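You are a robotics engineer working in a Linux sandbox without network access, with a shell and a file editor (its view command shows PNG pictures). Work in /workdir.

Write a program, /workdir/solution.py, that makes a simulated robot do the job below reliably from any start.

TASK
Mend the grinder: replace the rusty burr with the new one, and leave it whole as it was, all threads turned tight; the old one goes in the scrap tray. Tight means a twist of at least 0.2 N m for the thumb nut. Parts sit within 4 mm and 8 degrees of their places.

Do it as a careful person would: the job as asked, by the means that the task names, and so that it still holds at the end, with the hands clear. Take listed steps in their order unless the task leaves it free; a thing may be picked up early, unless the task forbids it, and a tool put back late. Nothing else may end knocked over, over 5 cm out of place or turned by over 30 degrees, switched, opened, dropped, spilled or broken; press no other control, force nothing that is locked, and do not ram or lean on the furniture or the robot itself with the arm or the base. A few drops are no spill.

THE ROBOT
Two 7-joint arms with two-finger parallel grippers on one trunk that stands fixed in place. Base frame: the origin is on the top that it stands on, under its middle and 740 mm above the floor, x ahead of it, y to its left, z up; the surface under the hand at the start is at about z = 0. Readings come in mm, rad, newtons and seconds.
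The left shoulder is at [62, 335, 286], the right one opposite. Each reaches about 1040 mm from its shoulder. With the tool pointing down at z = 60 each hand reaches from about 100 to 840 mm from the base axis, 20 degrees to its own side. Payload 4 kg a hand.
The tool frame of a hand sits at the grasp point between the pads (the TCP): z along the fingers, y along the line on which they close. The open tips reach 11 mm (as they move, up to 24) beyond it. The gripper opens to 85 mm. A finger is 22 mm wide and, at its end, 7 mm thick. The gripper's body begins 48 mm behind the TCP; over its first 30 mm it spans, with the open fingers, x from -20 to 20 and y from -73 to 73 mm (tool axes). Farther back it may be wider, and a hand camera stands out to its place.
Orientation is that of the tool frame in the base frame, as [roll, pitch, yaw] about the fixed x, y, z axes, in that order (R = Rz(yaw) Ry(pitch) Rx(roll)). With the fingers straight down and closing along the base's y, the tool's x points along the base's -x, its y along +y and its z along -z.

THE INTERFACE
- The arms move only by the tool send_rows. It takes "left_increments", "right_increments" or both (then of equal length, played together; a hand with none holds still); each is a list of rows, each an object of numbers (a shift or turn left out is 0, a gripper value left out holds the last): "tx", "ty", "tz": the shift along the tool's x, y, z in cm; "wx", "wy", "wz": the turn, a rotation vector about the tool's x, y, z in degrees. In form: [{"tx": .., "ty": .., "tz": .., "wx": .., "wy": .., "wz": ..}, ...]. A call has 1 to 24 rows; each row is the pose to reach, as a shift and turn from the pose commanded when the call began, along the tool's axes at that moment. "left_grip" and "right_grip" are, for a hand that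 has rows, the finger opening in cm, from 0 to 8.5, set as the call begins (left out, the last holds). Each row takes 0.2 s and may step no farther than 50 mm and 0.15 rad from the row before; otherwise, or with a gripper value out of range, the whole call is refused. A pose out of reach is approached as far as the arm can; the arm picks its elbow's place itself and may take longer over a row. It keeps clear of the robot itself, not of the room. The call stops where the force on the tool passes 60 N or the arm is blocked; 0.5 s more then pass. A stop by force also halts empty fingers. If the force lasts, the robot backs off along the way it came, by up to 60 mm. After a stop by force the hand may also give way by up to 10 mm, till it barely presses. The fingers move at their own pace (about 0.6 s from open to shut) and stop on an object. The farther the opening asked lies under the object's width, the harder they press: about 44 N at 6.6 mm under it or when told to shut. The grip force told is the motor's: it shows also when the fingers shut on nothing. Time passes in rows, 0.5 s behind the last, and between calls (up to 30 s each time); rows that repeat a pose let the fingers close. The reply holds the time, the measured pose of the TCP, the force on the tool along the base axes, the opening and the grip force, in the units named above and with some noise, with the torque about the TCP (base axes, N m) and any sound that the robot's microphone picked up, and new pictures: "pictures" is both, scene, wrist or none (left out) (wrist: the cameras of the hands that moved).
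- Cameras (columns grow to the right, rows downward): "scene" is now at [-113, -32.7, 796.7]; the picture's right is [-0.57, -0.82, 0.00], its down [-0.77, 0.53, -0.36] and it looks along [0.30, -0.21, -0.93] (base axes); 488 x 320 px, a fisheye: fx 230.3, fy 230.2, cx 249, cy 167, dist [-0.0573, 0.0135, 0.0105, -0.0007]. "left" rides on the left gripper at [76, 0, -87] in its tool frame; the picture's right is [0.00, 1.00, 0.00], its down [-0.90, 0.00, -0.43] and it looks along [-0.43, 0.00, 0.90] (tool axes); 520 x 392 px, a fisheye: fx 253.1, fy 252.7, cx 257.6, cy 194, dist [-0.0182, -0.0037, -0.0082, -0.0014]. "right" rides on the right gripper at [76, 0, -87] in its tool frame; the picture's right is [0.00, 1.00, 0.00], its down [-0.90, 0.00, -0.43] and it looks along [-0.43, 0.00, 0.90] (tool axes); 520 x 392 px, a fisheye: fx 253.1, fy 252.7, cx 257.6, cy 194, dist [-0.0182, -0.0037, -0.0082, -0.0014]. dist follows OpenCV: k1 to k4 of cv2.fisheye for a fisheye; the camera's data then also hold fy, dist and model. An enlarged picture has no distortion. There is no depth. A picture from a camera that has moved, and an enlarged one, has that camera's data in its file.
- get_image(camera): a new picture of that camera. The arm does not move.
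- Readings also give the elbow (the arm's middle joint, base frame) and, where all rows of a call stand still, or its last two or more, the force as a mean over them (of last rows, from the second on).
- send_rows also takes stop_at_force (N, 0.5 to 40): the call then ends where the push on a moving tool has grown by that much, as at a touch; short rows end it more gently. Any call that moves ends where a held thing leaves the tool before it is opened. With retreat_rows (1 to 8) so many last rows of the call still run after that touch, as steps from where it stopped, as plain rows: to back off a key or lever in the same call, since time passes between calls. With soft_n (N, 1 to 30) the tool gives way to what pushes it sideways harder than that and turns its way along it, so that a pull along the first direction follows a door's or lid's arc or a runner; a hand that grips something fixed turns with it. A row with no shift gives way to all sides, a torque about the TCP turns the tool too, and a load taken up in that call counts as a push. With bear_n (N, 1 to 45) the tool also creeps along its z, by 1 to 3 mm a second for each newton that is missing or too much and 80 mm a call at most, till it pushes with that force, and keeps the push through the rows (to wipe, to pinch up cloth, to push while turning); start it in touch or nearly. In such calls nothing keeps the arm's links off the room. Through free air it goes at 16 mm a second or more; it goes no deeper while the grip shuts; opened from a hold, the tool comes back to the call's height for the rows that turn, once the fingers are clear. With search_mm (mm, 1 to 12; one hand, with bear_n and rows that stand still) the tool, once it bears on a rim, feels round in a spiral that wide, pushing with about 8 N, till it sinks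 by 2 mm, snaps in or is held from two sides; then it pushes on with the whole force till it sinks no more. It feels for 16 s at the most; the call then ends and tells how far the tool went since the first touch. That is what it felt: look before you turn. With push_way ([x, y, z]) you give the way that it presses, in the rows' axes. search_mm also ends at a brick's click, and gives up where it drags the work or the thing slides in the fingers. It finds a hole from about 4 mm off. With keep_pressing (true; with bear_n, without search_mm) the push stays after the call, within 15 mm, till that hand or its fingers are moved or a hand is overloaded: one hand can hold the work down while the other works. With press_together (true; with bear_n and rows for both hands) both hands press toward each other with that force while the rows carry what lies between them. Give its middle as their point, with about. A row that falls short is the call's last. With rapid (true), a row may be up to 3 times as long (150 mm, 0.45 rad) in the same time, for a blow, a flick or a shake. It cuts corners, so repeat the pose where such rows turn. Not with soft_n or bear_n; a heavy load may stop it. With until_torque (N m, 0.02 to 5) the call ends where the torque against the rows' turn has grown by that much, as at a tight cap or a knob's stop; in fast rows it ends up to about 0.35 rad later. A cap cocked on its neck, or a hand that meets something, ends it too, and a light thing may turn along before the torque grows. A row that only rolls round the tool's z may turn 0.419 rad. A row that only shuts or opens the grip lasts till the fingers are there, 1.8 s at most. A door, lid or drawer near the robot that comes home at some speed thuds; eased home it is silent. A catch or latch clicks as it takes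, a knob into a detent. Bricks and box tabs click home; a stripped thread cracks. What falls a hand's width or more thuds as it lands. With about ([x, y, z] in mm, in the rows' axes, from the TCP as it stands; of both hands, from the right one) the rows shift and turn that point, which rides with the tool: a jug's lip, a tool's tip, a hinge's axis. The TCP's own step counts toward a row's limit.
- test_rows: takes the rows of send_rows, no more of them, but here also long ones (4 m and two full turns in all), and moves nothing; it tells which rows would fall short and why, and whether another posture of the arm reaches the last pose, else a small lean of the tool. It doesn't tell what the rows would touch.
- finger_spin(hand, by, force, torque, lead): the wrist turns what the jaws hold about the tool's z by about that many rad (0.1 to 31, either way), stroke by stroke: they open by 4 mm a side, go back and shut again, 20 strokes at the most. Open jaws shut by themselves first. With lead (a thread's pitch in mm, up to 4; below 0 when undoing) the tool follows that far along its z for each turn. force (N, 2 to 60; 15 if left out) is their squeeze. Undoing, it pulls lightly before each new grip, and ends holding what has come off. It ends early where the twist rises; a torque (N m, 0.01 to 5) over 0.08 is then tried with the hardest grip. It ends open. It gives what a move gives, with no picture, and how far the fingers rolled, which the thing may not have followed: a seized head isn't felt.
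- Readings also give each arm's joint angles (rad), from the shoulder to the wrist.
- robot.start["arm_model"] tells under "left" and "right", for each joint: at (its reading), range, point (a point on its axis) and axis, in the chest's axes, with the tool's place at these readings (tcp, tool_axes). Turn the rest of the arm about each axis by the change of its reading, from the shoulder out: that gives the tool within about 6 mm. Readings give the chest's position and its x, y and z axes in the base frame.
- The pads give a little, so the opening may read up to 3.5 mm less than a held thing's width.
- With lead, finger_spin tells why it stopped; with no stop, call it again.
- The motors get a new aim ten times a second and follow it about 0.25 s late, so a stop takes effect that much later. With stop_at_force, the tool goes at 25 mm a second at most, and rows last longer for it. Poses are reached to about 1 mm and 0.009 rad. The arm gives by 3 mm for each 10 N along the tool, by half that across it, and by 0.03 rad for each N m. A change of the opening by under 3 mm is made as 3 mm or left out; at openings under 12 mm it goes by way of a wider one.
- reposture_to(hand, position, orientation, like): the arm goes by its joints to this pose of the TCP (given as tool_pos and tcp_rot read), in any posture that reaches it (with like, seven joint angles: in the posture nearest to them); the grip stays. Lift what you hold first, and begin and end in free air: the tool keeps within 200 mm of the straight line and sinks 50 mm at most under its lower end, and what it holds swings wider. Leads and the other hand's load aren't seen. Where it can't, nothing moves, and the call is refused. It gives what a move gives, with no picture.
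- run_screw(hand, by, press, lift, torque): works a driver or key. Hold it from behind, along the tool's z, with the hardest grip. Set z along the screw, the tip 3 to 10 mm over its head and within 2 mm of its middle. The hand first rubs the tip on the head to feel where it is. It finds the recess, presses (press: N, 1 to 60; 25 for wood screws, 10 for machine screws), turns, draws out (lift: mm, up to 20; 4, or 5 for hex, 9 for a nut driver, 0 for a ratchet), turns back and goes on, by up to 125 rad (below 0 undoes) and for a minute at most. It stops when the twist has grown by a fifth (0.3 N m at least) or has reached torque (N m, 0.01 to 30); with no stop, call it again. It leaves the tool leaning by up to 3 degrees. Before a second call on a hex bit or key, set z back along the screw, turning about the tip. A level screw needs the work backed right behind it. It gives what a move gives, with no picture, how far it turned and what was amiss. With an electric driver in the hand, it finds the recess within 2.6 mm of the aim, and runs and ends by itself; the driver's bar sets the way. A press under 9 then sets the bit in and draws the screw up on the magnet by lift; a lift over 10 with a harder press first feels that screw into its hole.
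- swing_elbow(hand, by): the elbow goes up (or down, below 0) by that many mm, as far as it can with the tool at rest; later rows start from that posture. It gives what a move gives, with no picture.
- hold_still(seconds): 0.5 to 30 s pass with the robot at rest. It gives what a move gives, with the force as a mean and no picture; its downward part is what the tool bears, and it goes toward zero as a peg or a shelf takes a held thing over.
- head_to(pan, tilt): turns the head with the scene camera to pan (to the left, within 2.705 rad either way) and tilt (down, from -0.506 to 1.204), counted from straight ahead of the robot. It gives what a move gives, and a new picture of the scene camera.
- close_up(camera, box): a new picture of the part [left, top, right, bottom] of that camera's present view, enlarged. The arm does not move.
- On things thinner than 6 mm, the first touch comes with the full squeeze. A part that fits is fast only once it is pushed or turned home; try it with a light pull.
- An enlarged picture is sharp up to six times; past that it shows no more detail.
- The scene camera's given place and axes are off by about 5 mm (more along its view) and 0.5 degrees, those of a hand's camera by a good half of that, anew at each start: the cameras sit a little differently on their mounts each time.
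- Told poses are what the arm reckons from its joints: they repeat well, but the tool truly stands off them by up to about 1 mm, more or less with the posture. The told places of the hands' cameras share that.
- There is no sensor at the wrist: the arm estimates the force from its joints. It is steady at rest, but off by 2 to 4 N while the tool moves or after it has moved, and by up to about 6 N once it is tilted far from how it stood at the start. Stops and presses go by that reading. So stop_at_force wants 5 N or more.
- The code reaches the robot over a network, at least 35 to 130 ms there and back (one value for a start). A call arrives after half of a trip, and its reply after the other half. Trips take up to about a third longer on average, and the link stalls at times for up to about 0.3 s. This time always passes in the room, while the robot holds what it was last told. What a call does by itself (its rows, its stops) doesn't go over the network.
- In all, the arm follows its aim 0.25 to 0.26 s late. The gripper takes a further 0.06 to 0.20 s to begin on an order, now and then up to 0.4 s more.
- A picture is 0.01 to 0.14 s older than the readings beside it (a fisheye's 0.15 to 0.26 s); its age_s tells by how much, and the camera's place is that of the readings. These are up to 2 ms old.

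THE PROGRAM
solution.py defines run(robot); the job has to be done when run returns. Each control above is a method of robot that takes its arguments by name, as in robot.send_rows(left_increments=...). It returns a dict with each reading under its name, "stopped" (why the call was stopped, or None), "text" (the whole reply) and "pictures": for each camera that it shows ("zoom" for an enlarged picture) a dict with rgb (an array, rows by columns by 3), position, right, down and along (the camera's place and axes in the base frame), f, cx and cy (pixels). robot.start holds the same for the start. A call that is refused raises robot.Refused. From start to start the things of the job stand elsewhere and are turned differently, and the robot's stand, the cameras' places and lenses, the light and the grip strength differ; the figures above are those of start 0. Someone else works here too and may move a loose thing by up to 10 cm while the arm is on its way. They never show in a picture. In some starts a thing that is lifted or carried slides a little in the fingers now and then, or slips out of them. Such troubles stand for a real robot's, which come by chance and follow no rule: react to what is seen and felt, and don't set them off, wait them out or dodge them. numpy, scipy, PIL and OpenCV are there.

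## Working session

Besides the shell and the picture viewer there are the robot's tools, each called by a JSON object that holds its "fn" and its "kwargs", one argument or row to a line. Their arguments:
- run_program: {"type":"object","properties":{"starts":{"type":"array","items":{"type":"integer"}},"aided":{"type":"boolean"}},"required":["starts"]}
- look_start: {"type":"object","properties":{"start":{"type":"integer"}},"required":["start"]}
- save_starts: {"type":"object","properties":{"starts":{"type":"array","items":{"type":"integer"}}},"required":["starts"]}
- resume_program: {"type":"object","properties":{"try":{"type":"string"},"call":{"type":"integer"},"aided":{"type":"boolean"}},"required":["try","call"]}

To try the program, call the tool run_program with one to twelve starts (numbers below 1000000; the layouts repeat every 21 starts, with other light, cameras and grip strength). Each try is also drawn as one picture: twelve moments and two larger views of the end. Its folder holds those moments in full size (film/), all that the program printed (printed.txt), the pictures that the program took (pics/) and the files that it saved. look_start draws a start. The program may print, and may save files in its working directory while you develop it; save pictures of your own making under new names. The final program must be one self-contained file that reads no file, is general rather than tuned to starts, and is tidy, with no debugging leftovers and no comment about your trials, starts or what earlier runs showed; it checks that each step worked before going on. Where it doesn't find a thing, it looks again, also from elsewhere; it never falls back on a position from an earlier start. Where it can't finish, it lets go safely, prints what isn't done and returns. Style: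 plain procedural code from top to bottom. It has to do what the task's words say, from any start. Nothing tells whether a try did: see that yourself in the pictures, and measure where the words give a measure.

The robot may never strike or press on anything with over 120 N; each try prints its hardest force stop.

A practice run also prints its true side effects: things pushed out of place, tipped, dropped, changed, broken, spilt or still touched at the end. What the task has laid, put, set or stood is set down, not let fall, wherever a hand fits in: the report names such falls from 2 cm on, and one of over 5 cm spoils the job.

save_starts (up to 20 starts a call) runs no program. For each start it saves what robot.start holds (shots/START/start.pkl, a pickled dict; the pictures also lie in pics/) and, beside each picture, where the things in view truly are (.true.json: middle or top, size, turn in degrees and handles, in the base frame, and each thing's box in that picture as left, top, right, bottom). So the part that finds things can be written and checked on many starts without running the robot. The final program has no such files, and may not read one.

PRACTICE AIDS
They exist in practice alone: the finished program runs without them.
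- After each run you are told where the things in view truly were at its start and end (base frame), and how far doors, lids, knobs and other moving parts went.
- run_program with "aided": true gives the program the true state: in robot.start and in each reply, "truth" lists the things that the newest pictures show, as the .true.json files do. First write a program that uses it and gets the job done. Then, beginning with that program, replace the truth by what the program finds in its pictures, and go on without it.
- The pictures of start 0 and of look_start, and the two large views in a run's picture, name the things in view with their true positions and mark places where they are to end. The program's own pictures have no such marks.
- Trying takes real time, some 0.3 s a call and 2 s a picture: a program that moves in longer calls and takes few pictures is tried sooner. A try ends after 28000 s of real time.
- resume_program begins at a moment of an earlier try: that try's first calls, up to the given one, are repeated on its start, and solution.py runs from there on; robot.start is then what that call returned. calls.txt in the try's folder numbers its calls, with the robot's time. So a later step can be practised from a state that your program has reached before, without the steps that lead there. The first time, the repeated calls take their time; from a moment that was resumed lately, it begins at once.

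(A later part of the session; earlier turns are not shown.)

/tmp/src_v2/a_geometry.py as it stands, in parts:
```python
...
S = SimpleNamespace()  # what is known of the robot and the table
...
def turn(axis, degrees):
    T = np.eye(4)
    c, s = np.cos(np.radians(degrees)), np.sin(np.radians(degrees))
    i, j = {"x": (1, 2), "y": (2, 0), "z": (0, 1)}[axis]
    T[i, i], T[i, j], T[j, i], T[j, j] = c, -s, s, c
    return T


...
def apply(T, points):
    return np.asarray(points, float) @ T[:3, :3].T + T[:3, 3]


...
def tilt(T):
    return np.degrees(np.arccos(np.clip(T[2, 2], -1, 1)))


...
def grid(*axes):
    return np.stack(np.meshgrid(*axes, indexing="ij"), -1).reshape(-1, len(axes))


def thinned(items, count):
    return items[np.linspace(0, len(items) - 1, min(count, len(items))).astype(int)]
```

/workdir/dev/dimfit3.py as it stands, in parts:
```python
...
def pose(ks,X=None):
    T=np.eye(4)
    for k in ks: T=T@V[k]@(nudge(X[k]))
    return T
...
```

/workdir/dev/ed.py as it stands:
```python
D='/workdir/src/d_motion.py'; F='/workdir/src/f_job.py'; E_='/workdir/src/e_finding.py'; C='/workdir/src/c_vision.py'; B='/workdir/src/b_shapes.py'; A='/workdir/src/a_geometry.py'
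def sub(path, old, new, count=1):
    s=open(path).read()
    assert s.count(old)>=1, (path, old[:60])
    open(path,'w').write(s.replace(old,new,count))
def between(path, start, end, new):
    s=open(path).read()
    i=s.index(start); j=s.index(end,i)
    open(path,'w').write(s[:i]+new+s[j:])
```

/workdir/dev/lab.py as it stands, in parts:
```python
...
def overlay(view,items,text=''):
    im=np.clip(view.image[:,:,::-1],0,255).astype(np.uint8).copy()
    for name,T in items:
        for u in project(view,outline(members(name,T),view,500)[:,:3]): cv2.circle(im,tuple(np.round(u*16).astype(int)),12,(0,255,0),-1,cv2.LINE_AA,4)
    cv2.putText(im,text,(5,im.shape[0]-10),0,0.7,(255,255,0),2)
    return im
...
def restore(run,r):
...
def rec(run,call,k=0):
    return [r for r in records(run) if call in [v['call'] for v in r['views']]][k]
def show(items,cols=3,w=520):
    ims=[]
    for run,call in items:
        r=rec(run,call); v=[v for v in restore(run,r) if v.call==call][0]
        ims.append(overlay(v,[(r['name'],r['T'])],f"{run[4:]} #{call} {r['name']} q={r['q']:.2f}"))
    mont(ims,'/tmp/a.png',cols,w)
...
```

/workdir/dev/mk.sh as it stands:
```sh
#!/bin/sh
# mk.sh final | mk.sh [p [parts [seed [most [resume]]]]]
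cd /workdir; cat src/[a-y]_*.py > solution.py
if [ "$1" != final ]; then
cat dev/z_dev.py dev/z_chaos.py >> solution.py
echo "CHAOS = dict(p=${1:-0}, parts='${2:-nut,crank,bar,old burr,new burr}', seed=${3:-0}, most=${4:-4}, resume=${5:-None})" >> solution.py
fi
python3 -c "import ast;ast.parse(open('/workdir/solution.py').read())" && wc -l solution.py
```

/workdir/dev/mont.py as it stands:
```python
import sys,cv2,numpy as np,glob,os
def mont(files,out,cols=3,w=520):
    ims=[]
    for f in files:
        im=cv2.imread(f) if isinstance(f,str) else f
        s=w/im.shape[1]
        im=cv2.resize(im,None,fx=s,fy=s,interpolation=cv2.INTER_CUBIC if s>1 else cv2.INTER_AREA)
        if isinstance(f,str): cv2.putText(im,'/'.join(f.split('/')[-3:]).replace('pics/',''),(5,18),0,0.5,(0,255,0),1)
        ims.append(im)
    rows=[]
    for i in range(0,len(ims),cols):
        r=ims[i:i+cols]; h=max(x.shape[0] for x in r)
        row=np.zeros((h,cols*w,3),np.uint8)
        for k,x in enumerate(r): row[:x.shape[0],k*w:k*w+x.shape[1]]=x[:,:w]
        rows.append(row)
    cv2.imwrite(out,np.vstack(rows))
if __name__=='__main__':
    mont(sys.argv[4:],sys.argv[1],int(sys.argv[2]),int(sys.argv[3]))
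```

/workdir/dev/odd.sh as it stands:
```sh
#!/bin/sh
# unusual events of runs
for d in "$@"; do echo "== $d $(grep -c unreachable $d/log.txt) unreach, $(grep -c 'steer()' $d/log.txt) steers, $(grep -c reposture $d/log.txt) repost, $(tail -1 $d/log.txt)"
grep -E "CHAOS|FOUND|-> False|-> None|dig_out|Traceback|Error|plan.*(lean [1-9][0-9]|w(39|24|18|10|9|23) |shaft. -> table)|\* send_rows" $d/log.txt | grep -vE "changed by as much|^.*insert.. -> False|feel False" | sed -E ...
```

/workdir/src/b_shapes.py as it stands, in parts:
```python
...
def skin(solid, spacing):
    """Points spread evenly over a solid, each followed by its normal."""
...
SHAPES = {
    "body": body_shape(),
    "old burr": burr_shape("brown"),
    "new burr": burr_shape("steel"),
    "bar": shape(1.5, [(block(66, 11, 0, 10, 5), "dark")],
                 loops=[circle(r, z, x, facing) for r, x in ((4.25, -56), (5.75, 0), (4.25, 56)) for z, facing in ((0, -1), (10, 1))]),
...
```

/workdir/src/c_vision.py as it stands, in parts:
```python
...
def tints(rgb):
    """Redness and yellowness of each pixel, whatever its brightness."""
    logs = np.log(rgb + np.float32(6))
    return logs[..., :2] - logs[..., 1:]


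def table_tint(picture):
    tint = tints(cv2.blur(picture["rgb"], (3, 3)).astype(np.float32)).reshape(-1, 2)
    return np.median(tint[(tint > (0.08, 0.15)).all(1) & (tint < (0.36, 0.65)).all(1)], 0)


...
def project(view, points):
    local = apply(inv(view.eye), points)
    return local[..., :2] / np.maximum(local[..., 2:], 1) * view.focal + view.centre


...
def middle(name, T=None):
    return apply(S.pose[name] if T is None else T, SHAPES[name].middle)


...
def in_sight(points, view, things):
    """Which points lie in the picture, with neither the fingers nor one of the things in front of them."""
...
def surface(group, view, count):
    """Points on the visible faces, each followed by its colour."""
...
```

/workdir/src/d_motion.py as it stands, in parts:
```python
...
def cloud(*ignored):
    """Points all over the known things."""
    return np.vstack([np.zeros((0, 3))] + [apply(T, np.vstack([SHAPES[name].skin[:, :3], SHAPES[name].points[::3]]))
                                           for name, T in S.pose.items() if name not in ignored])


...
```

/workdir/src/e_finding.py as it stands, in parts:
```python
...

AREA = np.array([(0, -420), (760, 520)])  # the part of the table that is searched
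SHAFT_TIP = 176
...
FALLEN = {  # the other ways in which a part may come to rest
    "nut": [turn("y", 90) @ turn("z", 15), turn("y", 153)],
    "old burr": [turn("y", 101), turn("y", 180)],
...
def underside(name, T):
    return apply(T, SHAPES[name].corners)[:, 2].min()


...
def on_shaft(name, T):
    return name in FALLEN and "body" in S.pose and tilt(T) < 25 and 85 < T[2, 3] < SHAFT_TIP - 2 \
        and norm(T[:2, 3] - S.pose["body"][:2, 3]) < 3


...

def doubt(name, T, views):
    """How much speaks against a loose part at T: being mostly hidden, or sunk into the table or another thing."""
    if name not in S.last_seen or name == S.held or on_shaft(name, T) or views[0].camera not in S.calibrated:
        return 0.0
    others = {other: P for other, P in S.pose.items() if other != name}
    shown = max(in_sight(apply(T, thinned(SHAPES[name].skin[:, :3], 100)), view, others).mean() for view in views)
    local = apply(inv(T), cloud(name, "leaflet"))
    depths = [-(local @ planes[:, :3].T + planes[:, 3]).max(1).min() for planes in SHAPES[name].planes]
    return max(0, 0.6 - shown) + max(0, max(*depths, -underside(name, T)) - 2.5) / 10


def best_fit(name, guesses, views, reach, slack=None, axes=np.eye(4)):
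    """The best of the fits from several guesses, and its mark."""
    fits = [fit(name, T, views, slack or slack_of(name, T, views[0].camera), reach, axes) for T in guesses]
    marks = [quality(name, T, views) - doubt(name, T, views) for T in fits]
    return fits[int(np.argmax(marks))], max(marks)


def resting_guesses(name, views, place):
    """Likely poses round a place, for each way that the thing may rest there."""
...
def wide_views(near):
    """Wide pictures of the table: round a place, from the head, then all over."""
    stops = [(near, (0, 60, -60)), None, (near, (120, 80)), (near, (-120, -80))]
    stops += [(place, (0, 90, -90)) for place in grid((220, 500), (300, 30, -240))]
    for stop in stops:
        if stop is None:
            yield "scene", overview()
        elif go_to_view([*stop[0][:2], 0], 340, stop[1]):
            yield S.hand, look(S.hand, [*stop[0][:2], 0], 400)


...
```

```bash
cd /workdir && cut -c1-190 runs/023_start17/log.txt | tail -22
```

```text
 881.8 #515            fit nut left[515] q=0.00 e=0.01 c=0.00 [436.5, -110.8, 25.7] h178 t153.7 [true d[72.5, -294.3, -101.6] h61 t118]
 896.7 #524            fit nut left[518, 521, 524] q=0.63 e=0.63 c=0.88 [369.5, 185.1, 122.5] h-173 t118.4 [true d[0.4, 0.3, 0.1] h61 t118]
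 896.7 #524          FOUND nut rel [22.0, -2.0, 117.0] [369.5, 185.1, 122.5] h-173 t118.4 [true d[0.4, 0.3, 0.1] h61 t118]
 896.7 #524        pick(nut,25) -> False w=84.9
 896.7 #525          unreachable: left hand would fall short: row 9, 10, 11 (row 9: the arm would meet the robot's body; short by 6.0 mm and 0.1
 896.7 #526          unreachable: left hand would fall short: row 9, 10, 11 (row 9: the arm would meet the robot's body; short by 8.0 mm and 0.2
 896.7 #528        plan(nut,table) -> table w25 lean 13 twist -148 grip [-21.9, -1.6, 1.1]
 925.8 #532          fit nut left[532] q=0.51 e=0.78 c=0.65 [369.0, 185.0, 122.9] h-174 t118.7 [true d[-0.0, 0.2, 0.4] h61 t118]
 936.7 #537          feel True aim [357.6, 184.0, 225.3] off [0.52, -0.15, 0.54] F [-0.2, -0.4, -1.6]
 936.7 #537        pick(nut,25) -> True w=24.8
 936.7 #537        set_down(table)
 943.5 #541            fit nut left[541] held q=0.78 e=0.78 c=0.90 [511.0, 228.9, 56.8] h-98 t59.7 [true d[-0.1, -0.0, 0.6] h-147 t60]
 943.5 #541          see_held() -> True in hand [-6.45, 0.01, 22.12] tilt 104.6
 947.6 #543          feel True aim [511.8, 240.8, 28.6] off [0.22, -0.19, 3.05] F [-1.6, 1.6, 6.4]
 951.3 #546          search(nut)
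 951.3 #546            lose(nut) -> [511.0, 230.0, 11.0]
 959.2 #552            fit nut left[552] q=0.40 e=0.40 c=0.98 [508.1, 209.3, 23.5] h168 t154.5 [true d[-1.9, 3.8, 1.1] h117 t121]
 959.2 #553            fit nut left[553] q=0.00 e=0.08 c=0.00 [408.3, -195.7, 4.0] h20 t0.0 [true d[-96.7, -401.7, 3.5] h117 t121]
 959.2 #554            fit nut left[554] q=0.00 e=0.13 c=0.00 [396.3, -104.3, 4.0] h10 t0.0 [true d[-108.7, -310.3, 3.5] h117 t121]
 965.9 #557            fit nut left[557] q=0.51 e=0.51 c=0.92 [510.0, 206.8, 27.4] h-122 t160.1 [true d[1.1, 0.8, 4.6] h117 t121]
 965.9 #557          FOUND nut rel [168.0, 20.0, 12.0] [510.0, 206.8, 27.4] h-122 t160.1 [true d[1.1, 0.8, 4.6] h117 t121]
 965.9 #557  cpu 283
```

```bash
cd /workdir && cat > /tmp/t.py <<'E'
exec(open('dev/lab.py').read())
show([('023_start17',184),('023_start17',213),('023_start17',202)])
E
python3 /tmp/t.py
```

```text
(no output)
```

View /tmp/a.png

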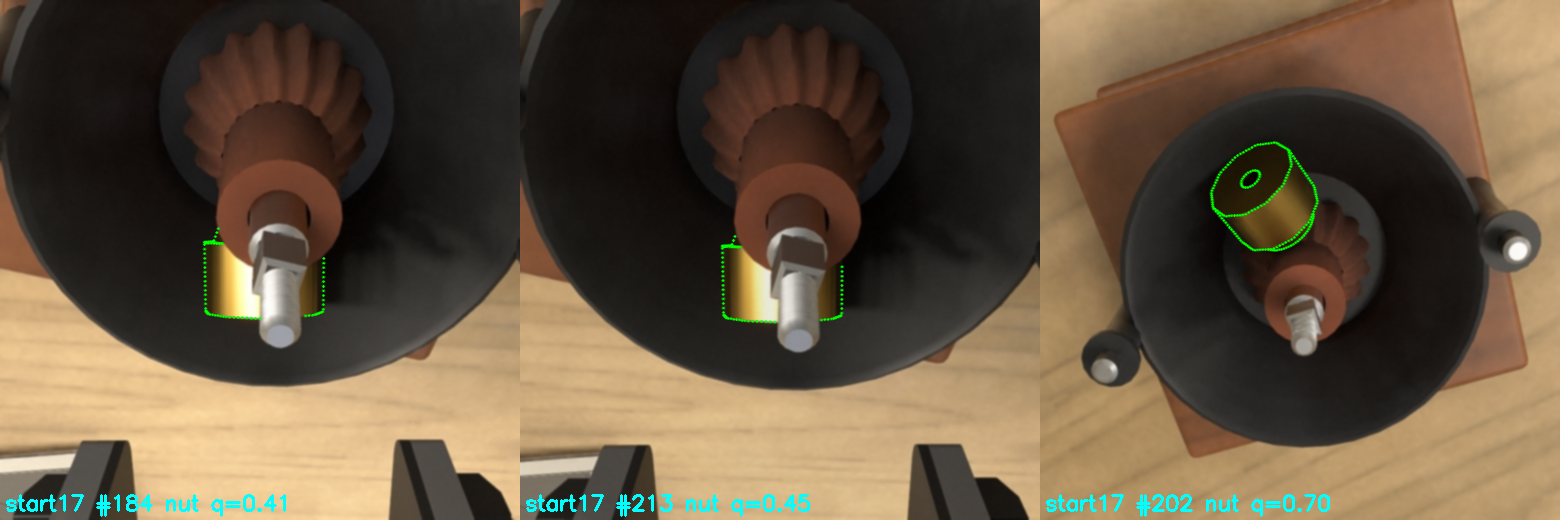

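```bash
cd /workdir && cat > /tmp/e.py <<'E'
exec(open('dev/ed.py').read())
between(E_, 'def doubt(', 'def best_fit(', '''def doubt(name, T, views):
    """How much speaks against a fallen part at T: being sunk into something, or mostly hidden where it isn't expected."""
    if name not in S.last_seen or name == S.held or on_shaft(name, T) or views[0].camera not in S.calibrated:
        return 0.0
    local = apply(inv(T), cloud(name, "leaflet"))
    depths = [-(local @ planes[:, :3].T + planes[:, 3]).max(1).min() for planes in SHAPES[name].planes]
    sunk = max(0, max(*depths, -underside(name, T)) - 2.5) / 10
    if name in S.pose and norm(middle(name, T) - middle(name)) < 3:
        return sunk
    others = {other: P for other, P in S.pose.items() if other != name}
    shown = max(in_sight(apply(T, thinned(SHAPES[name].skin[:, :3], 100)), view, others).mean() for view in views)
    return sunk + max(0, 0.6 - shown)


''')
sub(E_, '[turn("y", 90) @ turn("z", 15), turn("y", 153)]', '[turn("y", 90) @ turn("z", 15), turn("y", 122), turn("y", 153)]')
E
python3 /tmp/e.py; cat > /tmp/t.py <<'E'
exec(open('dev/lab.py').read())
ims=[]
for call in (552,557):
    r=rec('023_start17',call); views=restore('023_start17',r); S.last_seen={'nut':None}
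    T,m=best_fit('nut',resting_guesses('nut',views,middle('nut',r['T'])),views,4)
    print(m,tilt(T),T[:3,3]); ims.append(overlay(views[0],[('nut',T)],f'{m:.2f}')); ims.append(overlay(views[0],[]))
mont(ims,'/tmp/a.png',4,390)
E
python3 /tmp/t.py
```

```text
0.7601694271529482 121.28672376540256 [507.13 215.9   18.  ]
0.7525548419601641 121.28908429944427 [506.78 215.83  17.85]
```

View /tmp/a.png

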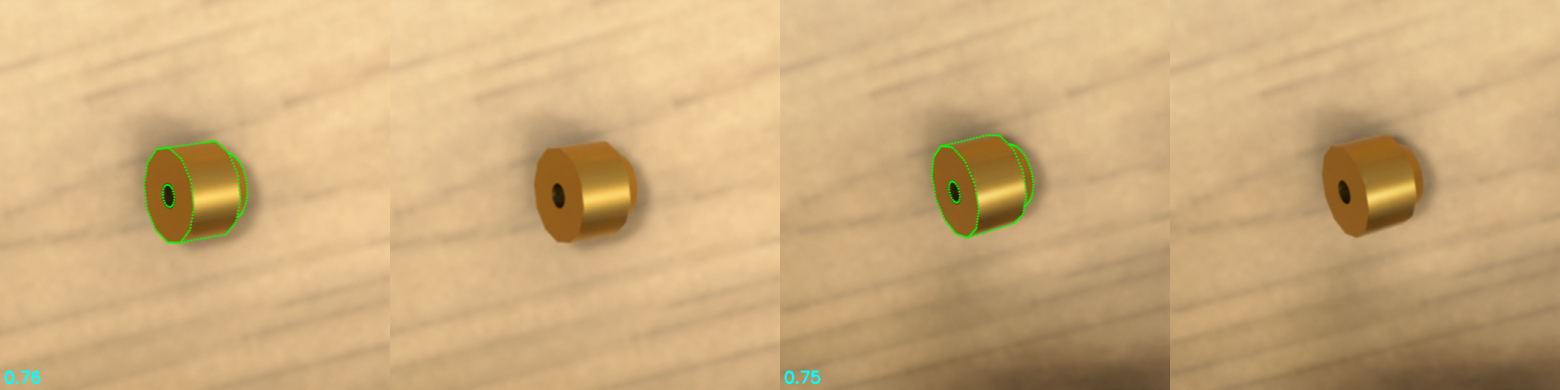

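```bash
cd /workdir && cat > /tmp/e.py <<'E'
exec(open('dev/ed.py').read())
sub(E_, 'AREA = np.array([(0, -420), (760, 520)])', 'AREA = np.array([(0, -420), (760, 700)])')
sub(E_, 'grid((220, 500), (300, 30, -240))', 'grid((220, 500), (300, 30, -240, 570))')
E
python3 /tmp/e.py; grep -n AREA src/*.py; dev/mk.sh
```

```text
src/e_finding.py:3:AREA = np.array([(0, -420), (760, 700)])  # the part of the table that is searched
src/e_finding.py:203:    xs, ys = (np.arange(low, high, step) for low, high in AREA.T)
src/e_finding.py:244:    pixels = np.argwhere(labels == 1 + stats[1:, cv2.CC_STAT_AREA].argmax())[:, ::-1]
src/e_finding.py:254:    places = grid(*(np.arange(low + 90, high, 130) for low, high in AREA.T))
1591 solution.py
```

{"fn": "run_program", "kwargs": {
  "starts": [42,43,44,45,46,47,48,49,50,51,52,53],
  "aided": true
}}

```text
start 42: the program ran to its end; ended at 699 s after 442 calls; force stops 0; side effects: none; picture: runs/024_start42/film.png
truly, at the start (base frame, mm): coffee grinder middle [257.0, 125.0, 88.0], turned -97.0 degrees; new burr middle [398.0, 189.0, 24.0], turned 90.0 degrees; bridge bar middle [260.0, 124.0, 148.0], turned -97.0 degrees; grinder crank middle [255.0, 83.0, 174.0], turned -97.0 degrees; thumb nut middle [260.0, 124.0, 173.0], turned -97.0 degrees; rusty burr middle [260.0, 124.0, 118.0], turned -97.0 degrees; scrap top [319.0, -162.0, 4.0], turned -68.0 degrees; leaflet middle [572.0, -44.0, 133.0], turned -82.0 degrees; scrap tray middle [319.0, -162.0, 13.0], turned -68.0 degrees
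truly, at the end (base frame, mm): coffee grinder middle [256.0, 125.0, 88.0], turned -97.0 degrees; new burr middle [259.0, 124.0, 118.0], turned 60.0 degrees; bridge bar middle [260.0, 124.0, 148.0], turned -97.0 degrees; grinder crank middle [254.0, 83.0, 173.0], turned -98.0 degrees; thumb nut middle [260.0, 125.0, 173.0], turned -148.0 degrees; rusty burr middle [320.0, -162.0, 28.0], turned -104.0 degrees; scrap top [319.0, -162.0, 4.0], turned -68.0 degrees; scrap tray middle [319.0, -162.0, 13.0], turned -68.0 degrees
Done: the new burr is in, the nut is tight and the rusty burr is in the tray.

start 43: the program ran to its end; ended at 584 s after 352 calls; force stops 0; side effects: none; picture: runs/024_start43/film.png
truly, at the start (base frame, mm): coffee grinder middle [293.0, -6.0, 88.0], turned 57.0 degrees; new burr middle [404.0, -175.0, 24.0], turned 126.0 degrees; bridge bar middle [290.0, -5.0, 148.0], turned 57.0 degrees; grinder crank middle [313.0, 31.0, 174.0], turned 57.0 degrees; thumb nut middle [290.0, -5.0, 173.0], turned 57.0 degrees; rusty burr middle [290.0, -5.0, 118.0], turned 57.0 degrees; scrap top [552.0, 92.0, 4.0], turned 11.0 degrees; leaflet middle [575.0, 270.0, 133.0], turned -1.0 degrees; scrap tray middle [552.0, 92.0, 13.0], turned 11.0 degrees
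truly, at the end (base frame, mm): coffee grinder middle [293.0, -6.0, 88.0], turned 57.0 degrees; new burr middle [290.0, -4.0, 118.0], turned 145.0 degrees; bridge bar middle [290.0, -4.0, 148.0], turned 57.0 degrees; grinder crank middle [313.0, 31.0, 173.0], turned 57.0 degrees; thumb nut middle [290.0, -4.0, 173.0], turned 157.0 degrees; rusty burr middle [551.0, 90.0, 28.0], turned 106.0 degrees; scrap top [552.0, 92.0, 4.0], turned 11.0 degrees; leaflet middle [575.0, 270.0, 133.0], turned -1.0 degrees
Done: the new burr is in, the nut is tight and the rusty burr is in the tray.

start 44: the program ran to its end; ended at 54 s after 40 calls; force stops 0; side effects: none; picture: runs/024_start44/film.png
truly, at the start (base frame, mm): coffee grinder middle [201.0, 109.0, 88.0], turned -85.0 degrees; new burr middle [356.0, 65.0, 24.0], turned 107.0 degrees; bridge bar middle [204.0, 109.0, 148.0], turned -85.0 degrees; grinder crank middle [208.0, 67.0, 174.0], turned -85.0 degrees; thumb nut middle [204.0, 109.0, 173.0], turned -85.0 degrees; rusty burr middle [204.0, 109.0, 118.0], turned -85.0 degrees; scrap top [352.0, -128.0, 4.0], turned -176.0 degrees; leaflet middle [623.0, 19.0, 133.0], turned -80.0 degrees; scrap tray middle [352.0, -128.0, 13.0], turned -176.0 degrees
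truly, at the end (base frame, mm): coffee grinder middle [201.0, 109.0, 88.0], turned -85.0 degrees; new burr middle [356.0, 65.0, 24.0], turned 107.0 degrees; bridge bar middle [204.0, 109.0, 148.0], turned -85.0 degrees; grinder crank middle [208.0, 67.0, 174.0], turned -85.0 degrees; thumb nut middle [204.0, 109.0, 173.0], turned -85.0 degrees; rusty burr middle [204.0, 109.0, 118.0], turned -85.0 degrees; scrap top [352.0, -128.0, 4.0], turned -176.0 degrees
The grinder is not mended: the grinder could not be measured.

start 45: the program ran to its end; ended at 715 s after 443 calls; force stops 0; side effects: none; picture: runs/024_start45/film.png
truly, at the start (base frame, mm): coffee grinder middle [195.0, 154.0, 88.0], turned -113.0 degrees; new burr middle [373.0, 70.0, 24.0], turned -101.0 degrees; bridge bar middle [198.0, 153.0, 148.0], turned -113.0 degrees; grinder crank middle [181.0, 114.0, 174.0], turned -113.0 degrees; thumb nut middle [198.0, 153.0, 173.0], turned -113.0 degrees; rusty burr middle [198.0, 153.0, 118.0], turned -113.0 degrees; scrap top [230.0, -113.0, 4.0], turned 155.0 degrees; leaflet middle [602.0, -153.0, 133.0], turned -81.0 degrees
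truly, at the end (base frame, mm): coffee grinder middle [195.0, 154.0, 88.0], turned -113.0 degrees; new burr middle [199.0, 153.0, 118.0], turned -115.0 degrees; bridge bar middle [198.0, 152.0, 148.0], turned -113.0 degrees; grinder crank middle [182.0, 114.0, 173.0], turned -112.0 degrees; thumb nut middle [198.0, 153.0, 173.0], turned 111.0 degrees; rusty burr middle [230.0, -115.0, 28.0], turned -110.0 degrees; scrap top [230.0, -113.0, 4.0], turned 155.0 degrees
Done: the new burr is in, the nut is tight and the rusty burr is in the tray.

start 46: the program ran to its end; ended at 552 s after 344 calls; force stops 0; side effects: none; picture: runs/024_start46/film.png
truly, at the start (base frame, mm): coffee grinder middle [245.0, 115.0, 88.0], turned -81.0 degrees; new burr middle [464.0, 155.0, 24.0], turned -59.0 degrees; bridge bar middle [248.0, 116.0, 148.0], turned -81.0 degrees; grinder crank middle [255.0, 74.0, 174.0], turned -81.0 degrees; thumb nut middle [248.0, 116.0, 173.0], turned -81.0 degrees; rusty burr middle [248.0, 116.0, 118.0], turned -81.0 degrees; scrap top [448.0, 9.0, 4.0], turned 89.0 degrees; leaflet middle [652.0, -109.0, 133.0], turned -98.0 degrees; scrap tray middle [448.0, 9.0, 13.0], turned 89.0 degrees
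truly, at the end (base frame, mm): coffee grinder middle [245.0, 116.0, 88.0], turned -82.0 degrees; new burr middle [249.0, 117.0, 118.0], turned -91.0 degrees; bridge bar middle [249.0, 116.0, 148.0], turned -82.0 degrees; grinder crank middle [255.0, 75.0, 173.0], turned -82.0 degrees; thumb nut middle [249.0, 116.0, 173.0], turned 144.0 degrees; rusty burr middle [449.0, 8.0, 28.0], turned -87.0 degrees; scrap top [448.0, 9.0, 4.0], turned 89.0 degrees
Done: the new burr is in, the nut is tight and the rusty burr is in the tray.

start 47: the program ran to its end; ended at 629 s after 415 calls; force stops 0; side effects: none; picture: runs/024_start47/film.png
truly, at the start (base frame, mm): coffee grinder middle [320.0, 172.0, 88.0], turned -43.0 degrees; new burr middle [134.0, 21.0, 24.0], turned -26.0 degrees; bridge bar middle [322.0, 175.0, 148.0], turned -43.0 degrees; grinder crank middle [353.0, 146.0, 174.0], turned -43.0 degrees; thumb nut middle [322.0, 175.0, 173.0], turned -43.0 degrees; rusty burr middle [322.0, 175.0, 118.0], turned -43.0 degrees; scrap top [360.0, -219.0, 4.0], turned -74.0 degrees; scrap tray middle [360.0, -219.0, 13.0], turned -74.0 degrees; leaflet middle [674.0, -103.0, 133.0], turned -86.0 degrees
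truly, at the end (base frame, mm): coffee grinder middle [319.0, 173.0, 88.0], turned -43.0 degrees; new burr middle [322.0, 176.0, 118.0], turned -48.0 degrees; bridge bar middle [322.0, 175.0, 148.0], turned -43.0 degrees; grinder crank middle [352.0, 147.0, 173.0], turned -43.0 degrees; thumb nut middle [322.0, 175.0, 173.0], turned -179.0 degrees; rusty burr middle [360.0, -222.0, 28.0], turned -84.0 degrees; scrap top [360.0, -219.0, 4.0], turned -74.0 degrees; scrap tray middle [360.0, -219.0, 13.0], turned -74.0 degrees
Done: the new burr is in, the nut is tight and the rusty burr is in the tray.

start 48: the program ran to its end; ended at 555 s after 357 calls; force stops 0; side effects: none; picture: runs/024_start48/film.png
truly, at the start (base frame, mm): coffee grinder middle [425.0, 228.0, 88.0], turned -106.0 degrees; new burr middle [212.0, 50.0, 24.0], turned -119.0 degrees; bridge bar middle [428.0, 227.0, 148.0], turned -106.0 degrees; grinder crank middle [417.0, 186.0, 174.0], turned -106.0 degrees; thumb nut middle [428.0, 227.0, 173.0], turned -106.0 degrees; rusty burr middle [428.0, 227.0, 118.0], turned -106.0 degrees; scrap top [273.0, -202.0, 4.0], turned -67.0 degrees; leaflet middle [674.0, -112.0, 133.0], turned -91.0 degrees
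truly, at the end (base frame, mm): coffee grinder middle [425.0, 228.0, 88.0], turned -106.0 degrees; new burr middle [428.0, 227.0, 118.0], turned -90.0 degrees; bridge bar middle [428.0, 227.0, 148.0], turned -106.0 degrees; grinder crank middle [419.0, 186.0, 173.0], turned -103.0 degrees; thumb nut middle [429.0, 227.0, 173.0], turned 81.0 degrees; rusty burr middle [277.0, -200.0, 28.0], turned -136.0 degrees; scrap top [273.0, -202.0, 4.0], turned -67.0 degrees; scrap tray middle [273.0, -202.0, 13.0], turned -67.0 degrees
Done: the new burr is in, the nut is tight and the rusty burr is in the tray.

start 49: the program ran to its end; ended at 578 s after 355 calls; force stops 0; side effects: none; picture: runs/024_start49/film.png
truly, at the start (base frame, mm): coffee grinder middle [287.0, 228.0, 88.0], turned -89.0 degrees; new burr middle [140.0, 5.0, 24.0], turned -40.0 degrees; bridge bar middle [291.0, 228.0, 148.0], turned -89.0 degrees; grinder crank middle [292.0, 186.0, 174.0], turned -89.0 degrees; thumb nut middle [291.0, 228.0, 173.0], turned -89.0 degrees; rusty burr middle [291.0, 228.0, 118.0], turned -89.0 degrees; scrap top [286.0, -97.0, 4.0], turned -27.0 degrees; leaflet middle [573.0, -54.0, 133.0], turned -76.0 degrees; scrap tray middle [286.0, -97.0, 13.0], turned -27.0 degrees
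truly, at the end (base frame, mm): coffee grinder middle [287.0, 228.0, 88.0], turned -89.0 degrees; new burr middle [291.0, 228.0, 118.0], turned 14.0 degrees; bridge bar middle [291.0, 228.0, 148.0], turned -89.0 degrees; grinder crank middle [292.0, 187.0, 173.0], turned -89.0 degrees; thumb nut middle [291.0, 228.0, 173.0], turned 132.0 degrees; rusty burr middle [287.0, -97.0, 28.0], turned -131.0 degrees; scrap top [286.0, -97.0, 4.0], turned -27.0 degrees
Done: the new burr is in, the nut is tight and the rusty burr is in the tray.

start 50: the program ran to its end; ended at 607 s after 362 calls; force stops 0; side effects: none; picture: runs/024_start50/film.png
truly, at the start (base frame, mm): coffee grinder middle [305.0, 162.0, 88.0], turned -77.0 degrees; new burr middle [286.0, -31.0, 24.0], turned -17.0 degrees; bridge bar middle [308.0, 163.0, 148.0], turned -77.0 degrees; grinder crank middle [318.0, 122.0, 174.0], turned -77.0 degrees; thumb nut middle [308.0, 163.0, 173.0], turned -77.0 degrees; rusty burr middle [308.0, 163.0, 118.0], turned -77.0 degrees; scrap top [285.0, -158.0, 4.0], turned 99.0 degrees; leaflet middle [598.0, -159.0, 133.0], turned -86.0 degrees; scrap tray middle [285.0, -158.0, 13.0], turned 99.0 degrees
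truly, at the end (base frame, mm): coffee grinder middle [304.0, 163.0, 88.0], turned -77.0 degrees; new burr middle [308.0, 164.0, 118.0], turned -10.0 degrees; bridge bar middle [308.0, 163.0, 148.0], turned -77.0 degrees; grinder crank middle [317.0, 123.0, 173.0], turned -77.0 degrees; thumb nut middle [308.0, 163.0, 173.0], turned 155.0 degrees; rusty burr middle [286.0, -157.0, 28.0], turned -116.0 degrees; scrap top [285.0, -158.0, 4.0], turned 99.0 degrees
Done: the new burr is in, the nut is tight and the rusty burr is in the tray.

start 51: the program ran to its end; ended at 634 s after 374 calls; force stops 0; side effects: none; picture: runs/024_start51/film.png
truly, at the start (base frame, mm): coffee grinder middle [279.0, 253.0, 88.0], turned -35.0 degrees; new burr middle [88.0, 229.0, 24.0], turned -10.0 degrees; bridge bar middle [281.0, 255.0, 148.0], turned -35.0 degrees; grinder crank middle [315.0, 231.0, 174.0], turned -35.0 degrees; thumb nut middle [281.0, 255.0, 173.0], turned -35.0 degrees; rusty burr middle [281.0, 255.0, 118.0], turned -35.0 degrees; scrap top [163.0, -21.0, 4.0], turned -135.0 degrees; leaflet middle [431.0, -74.0, 133.0], turned -95.0 degrees; scrap tray middle [163.0, -21.0, 13.0], turned -135.0 degrees
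truly, at the end (base frame, mm): coffee grinder middle [279.0, 253.0, 88.0], turned -35.0 degrees; new burr middle [281.0, 256.0, 118.0], turned -43.0 degrees; bridge bar middle [281.0, 256.0, 148.0], turned -35.0 degrees; grinder crank middle [315.0, 231.0, 173.0], turned -35.0 degrees; thumb nut middle [281.0, 256.0, 173.0], turned -174.0 degrees; rusty burr middle [163.0, -21.0, 28.0], turned -98.0 degrees; scrap top [163.0, -21.0, 4.0], turned -135.0 degrees; leaflet middle [431.0, -74.0, 133.0], turned -95.0 degrees
Done: the new burr is in, the nut is tight and the rusty burr is in the tray.

start 52: the program ran to its end; ended at 545 s after 349 calls; force stops 0; side effects: none; picture: runs/024_start52/film.png
truly, at the start (base frame, mm): coffee grinder middle [302.0, 198.0, 88.0], turned -82.0 degrees; new burr middle [158.0, 64.0, 24.0], turned -76.0 degrees; bridge bar middle [305.0, 199.0, 148.0], turned -82.0 degrees; grinder crank middle [311.0, 157.0, 174.0], turned -82.0 degrees; thumb nut middle [305.0, 199.0, 173.0], turned -82.0 degrees; rusty burr middle [305.0, 199.0, 118.0], turned -82.0 degrees; scrap top [304.0, -161.0, 4.0], turned -84.0 degrees; leaflet middle [506.0, -1.0, 133.0], turned -89.0 degrees; scrap tray middle [304.0, -161.0, 13.0], turned -84.0 degrees
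truly, at the end (base frame, mm): coffee grinder middle [302.0, 199.0, 88.0], turned -81.0 degrees; new burr middle [305.0, 200.0, 118.0], turned -24.0 degrees; bridge bar middle [305.0, 200.0, 148.0], turned -82.0 degrees; grinder crank middle [311.0, 158.0, 173.0], turned -82.0 degrees; thumb nut middle [305.0, 199.0, 173.0], turned 140.0 degrees; rusty burr middle [308.0, -161.0, 28.0], turned -105.0 degrees; scrap top [304.0, -161.0, 4.0], turned -84.0 degrees
Done: the new burr is in, the nut is tight and the rusty burr is in the tray.

start 53: the program ran to its end; ended at 566 s after 347 calls; force stops 0; side effects: none; picture: runs/024_start53/film.png
truly, at the start (base frame, mm): coffee grinder middle [391.0, 142.0, 88.0], turned -95.0 degrees; new burr middle [302.0, -14.0, 24.0], turned 104.0 degrees; bridge bar middle [394.0, 142.0, 148.0], turned -95.0 degrees; grinder crank middle [390.0, 100.0, 174.0], turned -95.0 degrees; thumb nut middle [394.0, 142.0, 173.0], turned -95.0 degrees; rusty burr middle [394.0, 142.0, 118.0], turned -95.0 degrees; scrap top [211.0, 120.0, 4.0], turned -85.0 degrees; leaflet middle [614.0, -48.0, 133.0], turned -82.0 degrees
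truly, at the end (base frame, mm): coffee grinder middle [391.0, 142.0, 88.0], turned -96.0 degrees; new burr middle [395.0, 142.0, 118.0], turned 129.0 degrees; bridge bar middle [395.0, 142.0, 148.0], turned -95.0 degrees; grinder crank middle [390.0, 100.0, 173.0], turned -96.0 degrees; thumb nut middle [394.0, 142.0, 173.0], turned 126.0 degrees; rusty burr middle [209.0, 119.0, 28.0], turned -123.0 degrees; scrap top [211.0, 120.0, 4.0], turned -85.0 degrees
Done: the new burr is in, the nut is tight and the rusty burr is in the tray.
```

```bash
cd /workdir && cut -c1-200 runs/024_start44/log.txt; N=20 dev/odd.sh runs/024_*
```

```text
  13.3 #4    survey()
  13.3 #4      overview()
  15.5 #7      fit leaflet scene[7] q=0.80 e=0.80 c=0.98 [614.5, 22.6, 16.7] h-79 t0.6
  15.5 #8      fit body scene[8] q=0.56 e=0.56 c=0.86 [200.0, 111.5, 8.8] h-85 t0.2 [true d[-1.2, 2.6, 8.8] h-85 t0]
  15.5 #9      fit tray scene[9] q=0.70 e=0.70 c=0.91 [347.2, -124.7, 10.9] h5 t0.1
  15.5 #10     fit new burr scene[10] q=0.48 e=0.48 c=0.44 [352.6, 67.8, 8.9] h1 t0.3 [true d[-3.3, 3.0, 8.9] h107 t0]
  15.5 #11     fit new burr scene[11] q=0.00 e=0.00 c=0.11 [737.5, 271.0, -0.8] h-1 t0.0 [true d[381.5, 206.0, -0.8] h107 t0]
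  15.5 #12     fit new burr scene[12] q=0.06 e=0.07 c=0.22 [780.2, 297.9, 1.7] h1 t0.1 [true d[424.2, 232.9, 1.7] h107 t0]
  15.5 #13     fit new burr scene[13] q=0.04 e=0.04 c=1.00 [73.5, -308.5, -0.1] h-2 t0.0 [true d[-282.5, -373.5, -0.1] h107 t0]
  15.5 #13     calibrate()
  27.1 #18       fit body left[17, 18] q=0.68 e=0.68 c=0.80 [209.3, 112.8, -2.3] h-86 t0.3 [true d[7.9, 3.7, -2.3] h-85 t0]
  33.9 #22       reposture [-0.126, 0.08, -1.206, 1.531, 0.077, 1.58, 1.686] -> [0.627, 0.016, -0.38, 1.545, 0.007, 1.58, 1.756] None
  38.8 #26       fit body left[25, 26] q=0.66 e=0.66 c=0.68 [199.3, 109.4, -2.3] h-86 t0.3 [true d[-1.6, 0.8, -2.3] h-85 t0]
  43.5 #32       fit body left[31, 32] q=0.66 e=0.66 c=0.63 [203.6, 101.6, -2.2] h-86 t0.4 [true d[2.3, -6.9, -2.2] h-85 t0]
  43.5 #34     calibrate() -> {'left'} [-0.93, -3.14, -4.19] [0.07, -0.65, 0.76] [204.8, 107.9, -0.0] h-87 t0.0 [true d[3.8, -1.1, -0.0] h-85 t0]
  43.5 #34     search_shaft(crank)
  46.8 #38       fit body left[37, 38] q=0.65 e=0.65 c=0.66 [204.5, 108.1, 0.0] h-87 t0.0 [true d[3.5, -0.9, 0.0] h-85 t0]
  46.8 #39       fit crank left[39] q=0.37 e=0.69 c=0.19 [204.6, 108.3, 153.4] h-87 t0.3 [true d[-1.1, -0.8, -0.3] h-85 t0]
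  53.6 #40   cpu 10
== runs/024_start42 0 unreach, 4 steers, 2 repost,  699.0 #442  cpu 68
#266 pick(nut,25) -> False w=38.0
#282 FOUND nut rel [-15, -119, 12] h-111 t0.0 [true d[-0.3, -0.7, -0.5] h129 t0]
#282 pick(nut,25) -> False w=84.8
#284 plan(nut,shaft) -> table w25 lean 30 twist -5
#294 * [406.3, 184.1, 221.1] w 0.0 ['heard: thud', 'r21 the held thing left the tool
#303 FOUND nut rel [200, 69, 12] h-1 t89.9 [true d[0.1, -0.5, 1.4] h-90 t90]
#305 plan(nut,shaft) -> table w26.3 lean 30 twist 20
#330 FOUND nut rel [156, 181, 12] h-3 t0.0 [true d[0.4, -0.6, -0.5] h-33 t0]
#342 * [365.5, 212.2, 224.6] w 0.0 ['heard: thud', 'r10 the held thing left the tool
#356 FOUND nut rel [125, 106, 12] h-9 t0.0 [true d[-0.5, -0.3, -0.5] h-69 t0]
== runs/024_start43 0 unreach, 4 steers, 1 repost,  583.7 #352  cpu 44
#162 * [241.7, 191.5, 158] w 40.7 ['the left forearm leant on something, up to 55 N', 'hardest press of base, trunk or arm so far:
#162 pick(old burr,22) -> False w=40.7
#163 * [234.9, 185.5, 199.9] w 40.7 ['the left forearm leant on something, up to 60 N', 'hardest press of base, trunk or arm so fa
#167 * [312.2, 135.7, 400.3] w 40.7 ['hardest press of base, trunk or arm so far: 57 N', 'stops so far: 2']
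#168 * [289.6, -4.5, 208.2] w 40.7 ['hardest press of base, trunk or arm so far: 57 N', 'stops so far: 2']
#172 * [289.7, -4.5, 208.5] w 34.9 ['hardest press of base, trunk or arm so far: 57 N', 'stops so far: 2']
#173 * [289.9, -4.3, 178.5] w 34.9 ['hardest press of base, trunk or arm so far: 57 N', 'stops so far: 2']
#174 * [289.2, -4, 148.5] w 34.9 ['hardest press of base, trunk or arm so far: 57 N', 'stops so far: 2']
#175 * [289.5, -3.8, 148.6] w 22.1 ['hardest press of base, trunk or arm so far: 57 N', 'stops so far: 2']
#176 * [289.1, -4.1, 242.9] w 22.1 ['hardest press of base, trunk or arm so far: 57 N', 'stops so far: 2']
#178 * [550.3, 89.8, 101.9] w 22.1 ['hardest press of base, trunk or arm so far: 57 N', 'stops so far: 2']
#181 * [550.1, 90, 70.8] w 22.1 ['hardest press of base, trunk or arm so far: 57 N', 'stops so far: 2']
#182 * [551.1, 90, 58.7] w 22.1 ['hardest press of base, trunk or arm so far: 57 N', 'stops so far: 2']
#183 * [551, 90.1, 58.7] w 34.9 ['hardest press of base, trunk or arm so far: 57 N', 'stops so far: 2']
#184 * [550.7, 90.6, 114.2] w 34.9 ['hardest press of base, trunk or arm so far: 57 N', 'stops so far: 2']
#185 * [550.7, 90.5, 114.1] w 39.9 ['hardest press of base, trunk or arm so far: 57 N', 'stops so far: 2']
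#189 * [550.7, 90.5, 114.2] w 39.9 ['hardest press of base, trunk or arm so far: 57 N', 'stops so far: 2']
#190 * [400.9, -175.8, 114.1] w 39.9 ['hardest press of base, trunk or arm so far: 57 N', 'stops so far: 2']
#192 * [401.3, -175.4, 114.4] w 34.9 ['hardest press of base, trunk or arm so far: 57 N', 'stops so far: 2']
#193 * [402.4, -175.4, 84.2] w 34.9 ['hardest press of base, trunk or arm so far: 57 N', 'stops so far: 2']
== runs/024_start44 0 unreach, 0 steers, 1 repost,   53.6 #40   cpu 10
== runs/024_start45 1 unreach, 4 steers, 1 repost,  715.0 #443  cpu 87
#190 * [373.1, 68.9, 219.9] w 0.0 ['heard: thud', 'r5 the held thing left the tool
#199 FOUND new burr rel [175, -85, 24] h7 t0.0 [true d[-0.1, -0.2, 0] h-112 t0]
#263 * [367.7, 273, 160.5] w 0.0 ['r4 the held thing left the tool
#292 FOUND crank rel [163, 110, 13] h-59 t79.7 [true d[0.8, -1.7, -1.6] h-54 t80]
#295 plan(crank,shaft) -> table w24 lean 20 twist 57
#321 FOUND crank rel [246, 156, 21] h-51 t0.0 [true d[0.1, -0.9, -0.5] h-51 t0]
== runs/024_start46 0 unreach, 4 steers, 2 repost,  552.3 #344  cpu 44
== runs/024_start47 0 unreach, 4 steers, 4 repost,  628.9 #415  cpu 52
#192 FOUND old burr rel [38, -397, 28] h-73 t0.0 [true d[0.9, 0.2, 0] h-84 t0]
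#229 pick(bar,22) -> False w=34.9
#245 FOUND bar rel [-22, 151, 5] h12 t0.0 [true d[0.2, 0, -0] h11 t0]
#245 pick(bar,22) -> False w=84.8
#247 plan(bar,shaft) -> table w22 lean 0 twist 11
== runs/024_start48 0 unreach, 4 steers, 0 repost,  555.2 #357  cpu 45
#215 * [570.6, 380.2, 159.3] w 0.0 ['r4 the held thing left the tool
#224 FOUND bar rel [145, 155, 5] h-66 t0.0 [true d[-0.1, -1.8, 0] h-66 t0]
== runs/024_start49 0 unreach, 5 steers, 1 repost,  578.2 #355  cpu 45
== runs/024_start50 0 unreach, 4 steers, 3 repost,  606.8 #362  cpu 45
== runs/024_start51 6 unreach, 4 steers, 0 repost,  633.4 #374  cpu 47
#189 plan(new burr,shaft) -> table w22 lean 30 twist -3
== runs/024_start52 0 unreach, 4 steers, 2 repost,  545.2 #349  cpu 44
== runs/024_start53 0 unreach, 4 steers, 2 repost,  565.8 #347  cpu 45
```

```bash
cd /workdir && sed -n 1,200p runs/024_start43/log.txt | cut -c1-330 | grep -n -A12 -B22 "leant on something, up to 55"; sed -n 155,170p runs/024_start43/calls.txt | cut -c1-200; ls runs/024_start43 runs/024_start43/film
```

```text
37- 200.5 #121      fit crank left[121] q=0.67 e=0.67 c=0.96 [290.9, -4.0, 153.5] h58 t0.6 [true d[-0.1, 0.6, 0.4] h57 t0]
38- 210.6 #126      feel True aim [291.2, -3.3, 213.3] off [-0.89, 0.12, 0.27] F [1.6, -0.7, -1.8]
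39- 210.6 #126    pick(crank,22) -> True w=22.1
40- 210.6 #126    set_down(table)
41- 218.4 #130        fit crank left[130] held q=0.75 e=0.75 c=0.82 [130.2, 104.1, 41.8] h-5 t0.4 [true d[2.0, 0.3, -2.5] h-6 t0]
42- 218.4 #130      see_held() -> True in hand [-1.26, 0.03, 28.59] tilt 0.5
43- 224.3 #132      feel True aim [126.9, 104.2, 25.6] off [-0.04, -0.75, 0.61] F [1.6, 0.4, 3.3]
44- 228.1 #136      fit crank left[136] q=0.57 e=0.57 c=0.88 [126.6, 103.4, 0.0] h-5 t0.0 [true d[0.5, 0.5, -0.5] h-6 t0]
45- 228.1 #136  bring(bar,table)
46- 228.1 #138    plan(bar,table) -> table w22 lean 0 twist -66 grip [-0.0, -0.0, 25.2]
47- 236.7 #143      fit body left[142, 143] q=0.72 e=0.72 c=0.71 [290.9, -4.1, 0.0] h58 t0.0 [true d[-2.1, 1.9, 0.0] h57 t0]
48- 236.7 #144      fit bar left[144] q=0.80 e=0.80 c=0.96 [291.0, -3.9, 143.2] h58 t0.3 [true d[-0.0, 0.2, 0.2] h57 t0]
49- 247.0 #149      feel True aim [291.0, -3.7, 213.5] off [-0.38, 0.01, 0.97] F [1.5, -0.7, -2.6]
50- 247.0 #149    pick(bar,22) -> True w=22.1
51- 247.0 #149    set_down(table)
52- 251.7 #152        fit bar left[152] held q=0.82 e=0.82 c=0.87 [249.9, 199.7, 44.4] h65 t0.9 [true d[-0.2, 0.7, -0.6] h64 t1]
53- 251.7 #152      see_held() -> True in hand [-0.97, 0.08, 26.46] tilt 0.2
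54- 256.4 #154      * send_rows [251.1, 198.6, 26.3] F [2.2, -0.3, -1.7] w 22.1 ["stopped in row 9 (left hand): the force on the tool changed by as much as was asked; the commanded pose now lies on the row's line, as far along as the tool got"]
55- 256.4 #154      feel False aim [249.6, 199.2, 23.5] off [1.47, -0.57, 2.84] F [2.2, -0.3, -1.7]
56- 260.1 #158      fit bar left[158] q=0.83 e=0.83 c=0.90 [251.8, 199.2, 0.0] h65 t0.0 [true d[0.8, 0.2, 0.0] h64 t0]
57- 260.1 #158  bring(old burr,tray)
58- 260.1 #160    plan(old burr,tray) -> tray w22 lean 0 twist 9 grip [0.0, -0.0, 54.7]
59: 264.2 #162      * send_rows [241.7, 191.5, 158.0] F [1.8, -1.9, -1.5] w 40.7 ['the left forearm leant on something, up to 55 N', 'hardest press of base, trunk or arm so far: 53 N', 'stops so far: 1', 'stopped in row 4 (left hand): the arm was blocked (forearm on something outside); the commanded pose is now the measured one']
60- 264.2 #162    pick(old burr,22) -> False w=40.7
61- 266.2 #163      * send_rows [234.9, 185.5, 199.9] F [2.7, -1.1, -0.1] w 40.7 ['the left forearm leant on something, up to 60 N', 'hardest press of base, trunk or arm so far: 57 N', 'stops so far: 2', 'stopped in row 3 (left hand): the arm was blocked (forearm on something outside); the commanded pose is now the measured one']
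62- 272.3 #164      reposture [-0.349, 1.056, -2.098, 2.265, 0.843, 1.555, 0.033] -> [0.529, 0.012, -0.126, 1.548, 0.003, 1.581, 1.407] None
63- 272.3 #166    plan(old burr,tray) -> tray w22 lean 0 twist -21 grip [0.0, -0.0, 54.7]
64- 273.8 #167      * send_rows [312.2, 135.7, 400.3] F [0.9, -2.6, -0.5] w 40.7 ['hardest press of base, trunk or arm so far: 57 N', 'stops so far: 2']
65- 277.2 #168      * send_rows [289.6, -4.5, 208.2] F [2.1, -1.0, -0.2] w 40.7 ['hardest press of base, trunk or arm so far: 57 N', 'stops so far: 2']
66- 277.2 #170      fit body left[169, 170] q=0.63 e=0.63 c=0.77 [290.6, -4.1, 0.0] h58 t0.0 [true d[-2.4, 1.9, 0.0] h57 t0]
67- 277.2 #171      fit old burr left[171] q=0.57 e=0.57 c=0.97 [290.8, -4.1, 94.3] h52 t0.2 [true d[-0.2, -0.0, 0.3] h57 t0]
68- 280.0 #172      * send_rows [289.7, -4.5, 208.5] F [2.0, -1.0, -0.2] w 34.9 ['hardest press of base, trunk or arm so far: 57 N', 'stops so far: 2']
69- 281.2 #173      * send_rows [289.9, -4.3, 178.5] F [1.2, -2.6, 0.3] w 34.9 ['hardest press of base, trunk or arm so far: 57 N', 'stops so far: 2']
70- 283.4 #174      * send_rows [289.2, -4.0, 148.5] F [1.5, -1.5, 0.0] w 34.9 ['hardest press of base, trunk or arm so far: 57 N', 'stops so far: 2']
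71- 284.7 #175      * send_rows [289.5, -3.8, 148.6] F [2.8, -0.6, 0.2] w 22.1 ['hardest press of base, trunk or arm so far: 57 N', 'stops so far: 2']
155 257.4 s send_rows
156 259.0 s send_rows
157 260.1 s send_rows
158 260.2 s close_up
159 260.9 s test_rows
160 261.0 s test_rows
161 261.9 s send_rows
162 264.2 s send_rows
163 266.2 s send_rows
164 272.3 s reposture_to
165 272.8 s test_rows
166 272.9 s test_rows
167 273.8 s send_rows
168 277.2 s send_rows
169 277.3 s close_up
170 277.5 s close_up
runs/024_start43:
calls.txt
film
film.png
fits.pkl
log.txt
pics
printed.txt
solution.py
states.pkl

runs/024_start43/film:
00_0s.png
01_27s.png
02_54s.png
03_80s.png
04_105s.png
05_138s.png
06_187s.png
07_235s.png
08_297s.png
09_370s.png
10_461s.png
11_584s.png
```

```bash
cd /workdir && cat > /tmp/t.py <<'E'
exec(open('dev/lab.py').read())
show([('024_start44',39),('024_start44',37),('024_start44',25)])
r=rec('024_start44',39); v=restore('024_start44',r)[0]
p=surface({'crank':r['T']},v,400); u,w=np.round(project(v,p[:,:3])).astype(int).T
t=tints(v.image)-S.table_tint['left']
print(S.table_tint, np.percentile(t[w,u],[10,50,90],axis=0), np.percentile(v.image[w,u],[10,50,90],axis=0))
E
python3 /tmp/t.py
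```

```text
{'scene': array([0.22, 0.35], dtype=float32), 'right': array([0.21, 0.32], dtype=float32), 'left': array([0.23, 0.35], dtype=float32)} [[ 0.18 -0.26]
 [ 0.21 -0.25]
 [ 0.38 -0.17]] [[107.71  62.59  53.34]
 [170.67 108.97  97.1 ]
 [180.18 114.59 102.89]]
```

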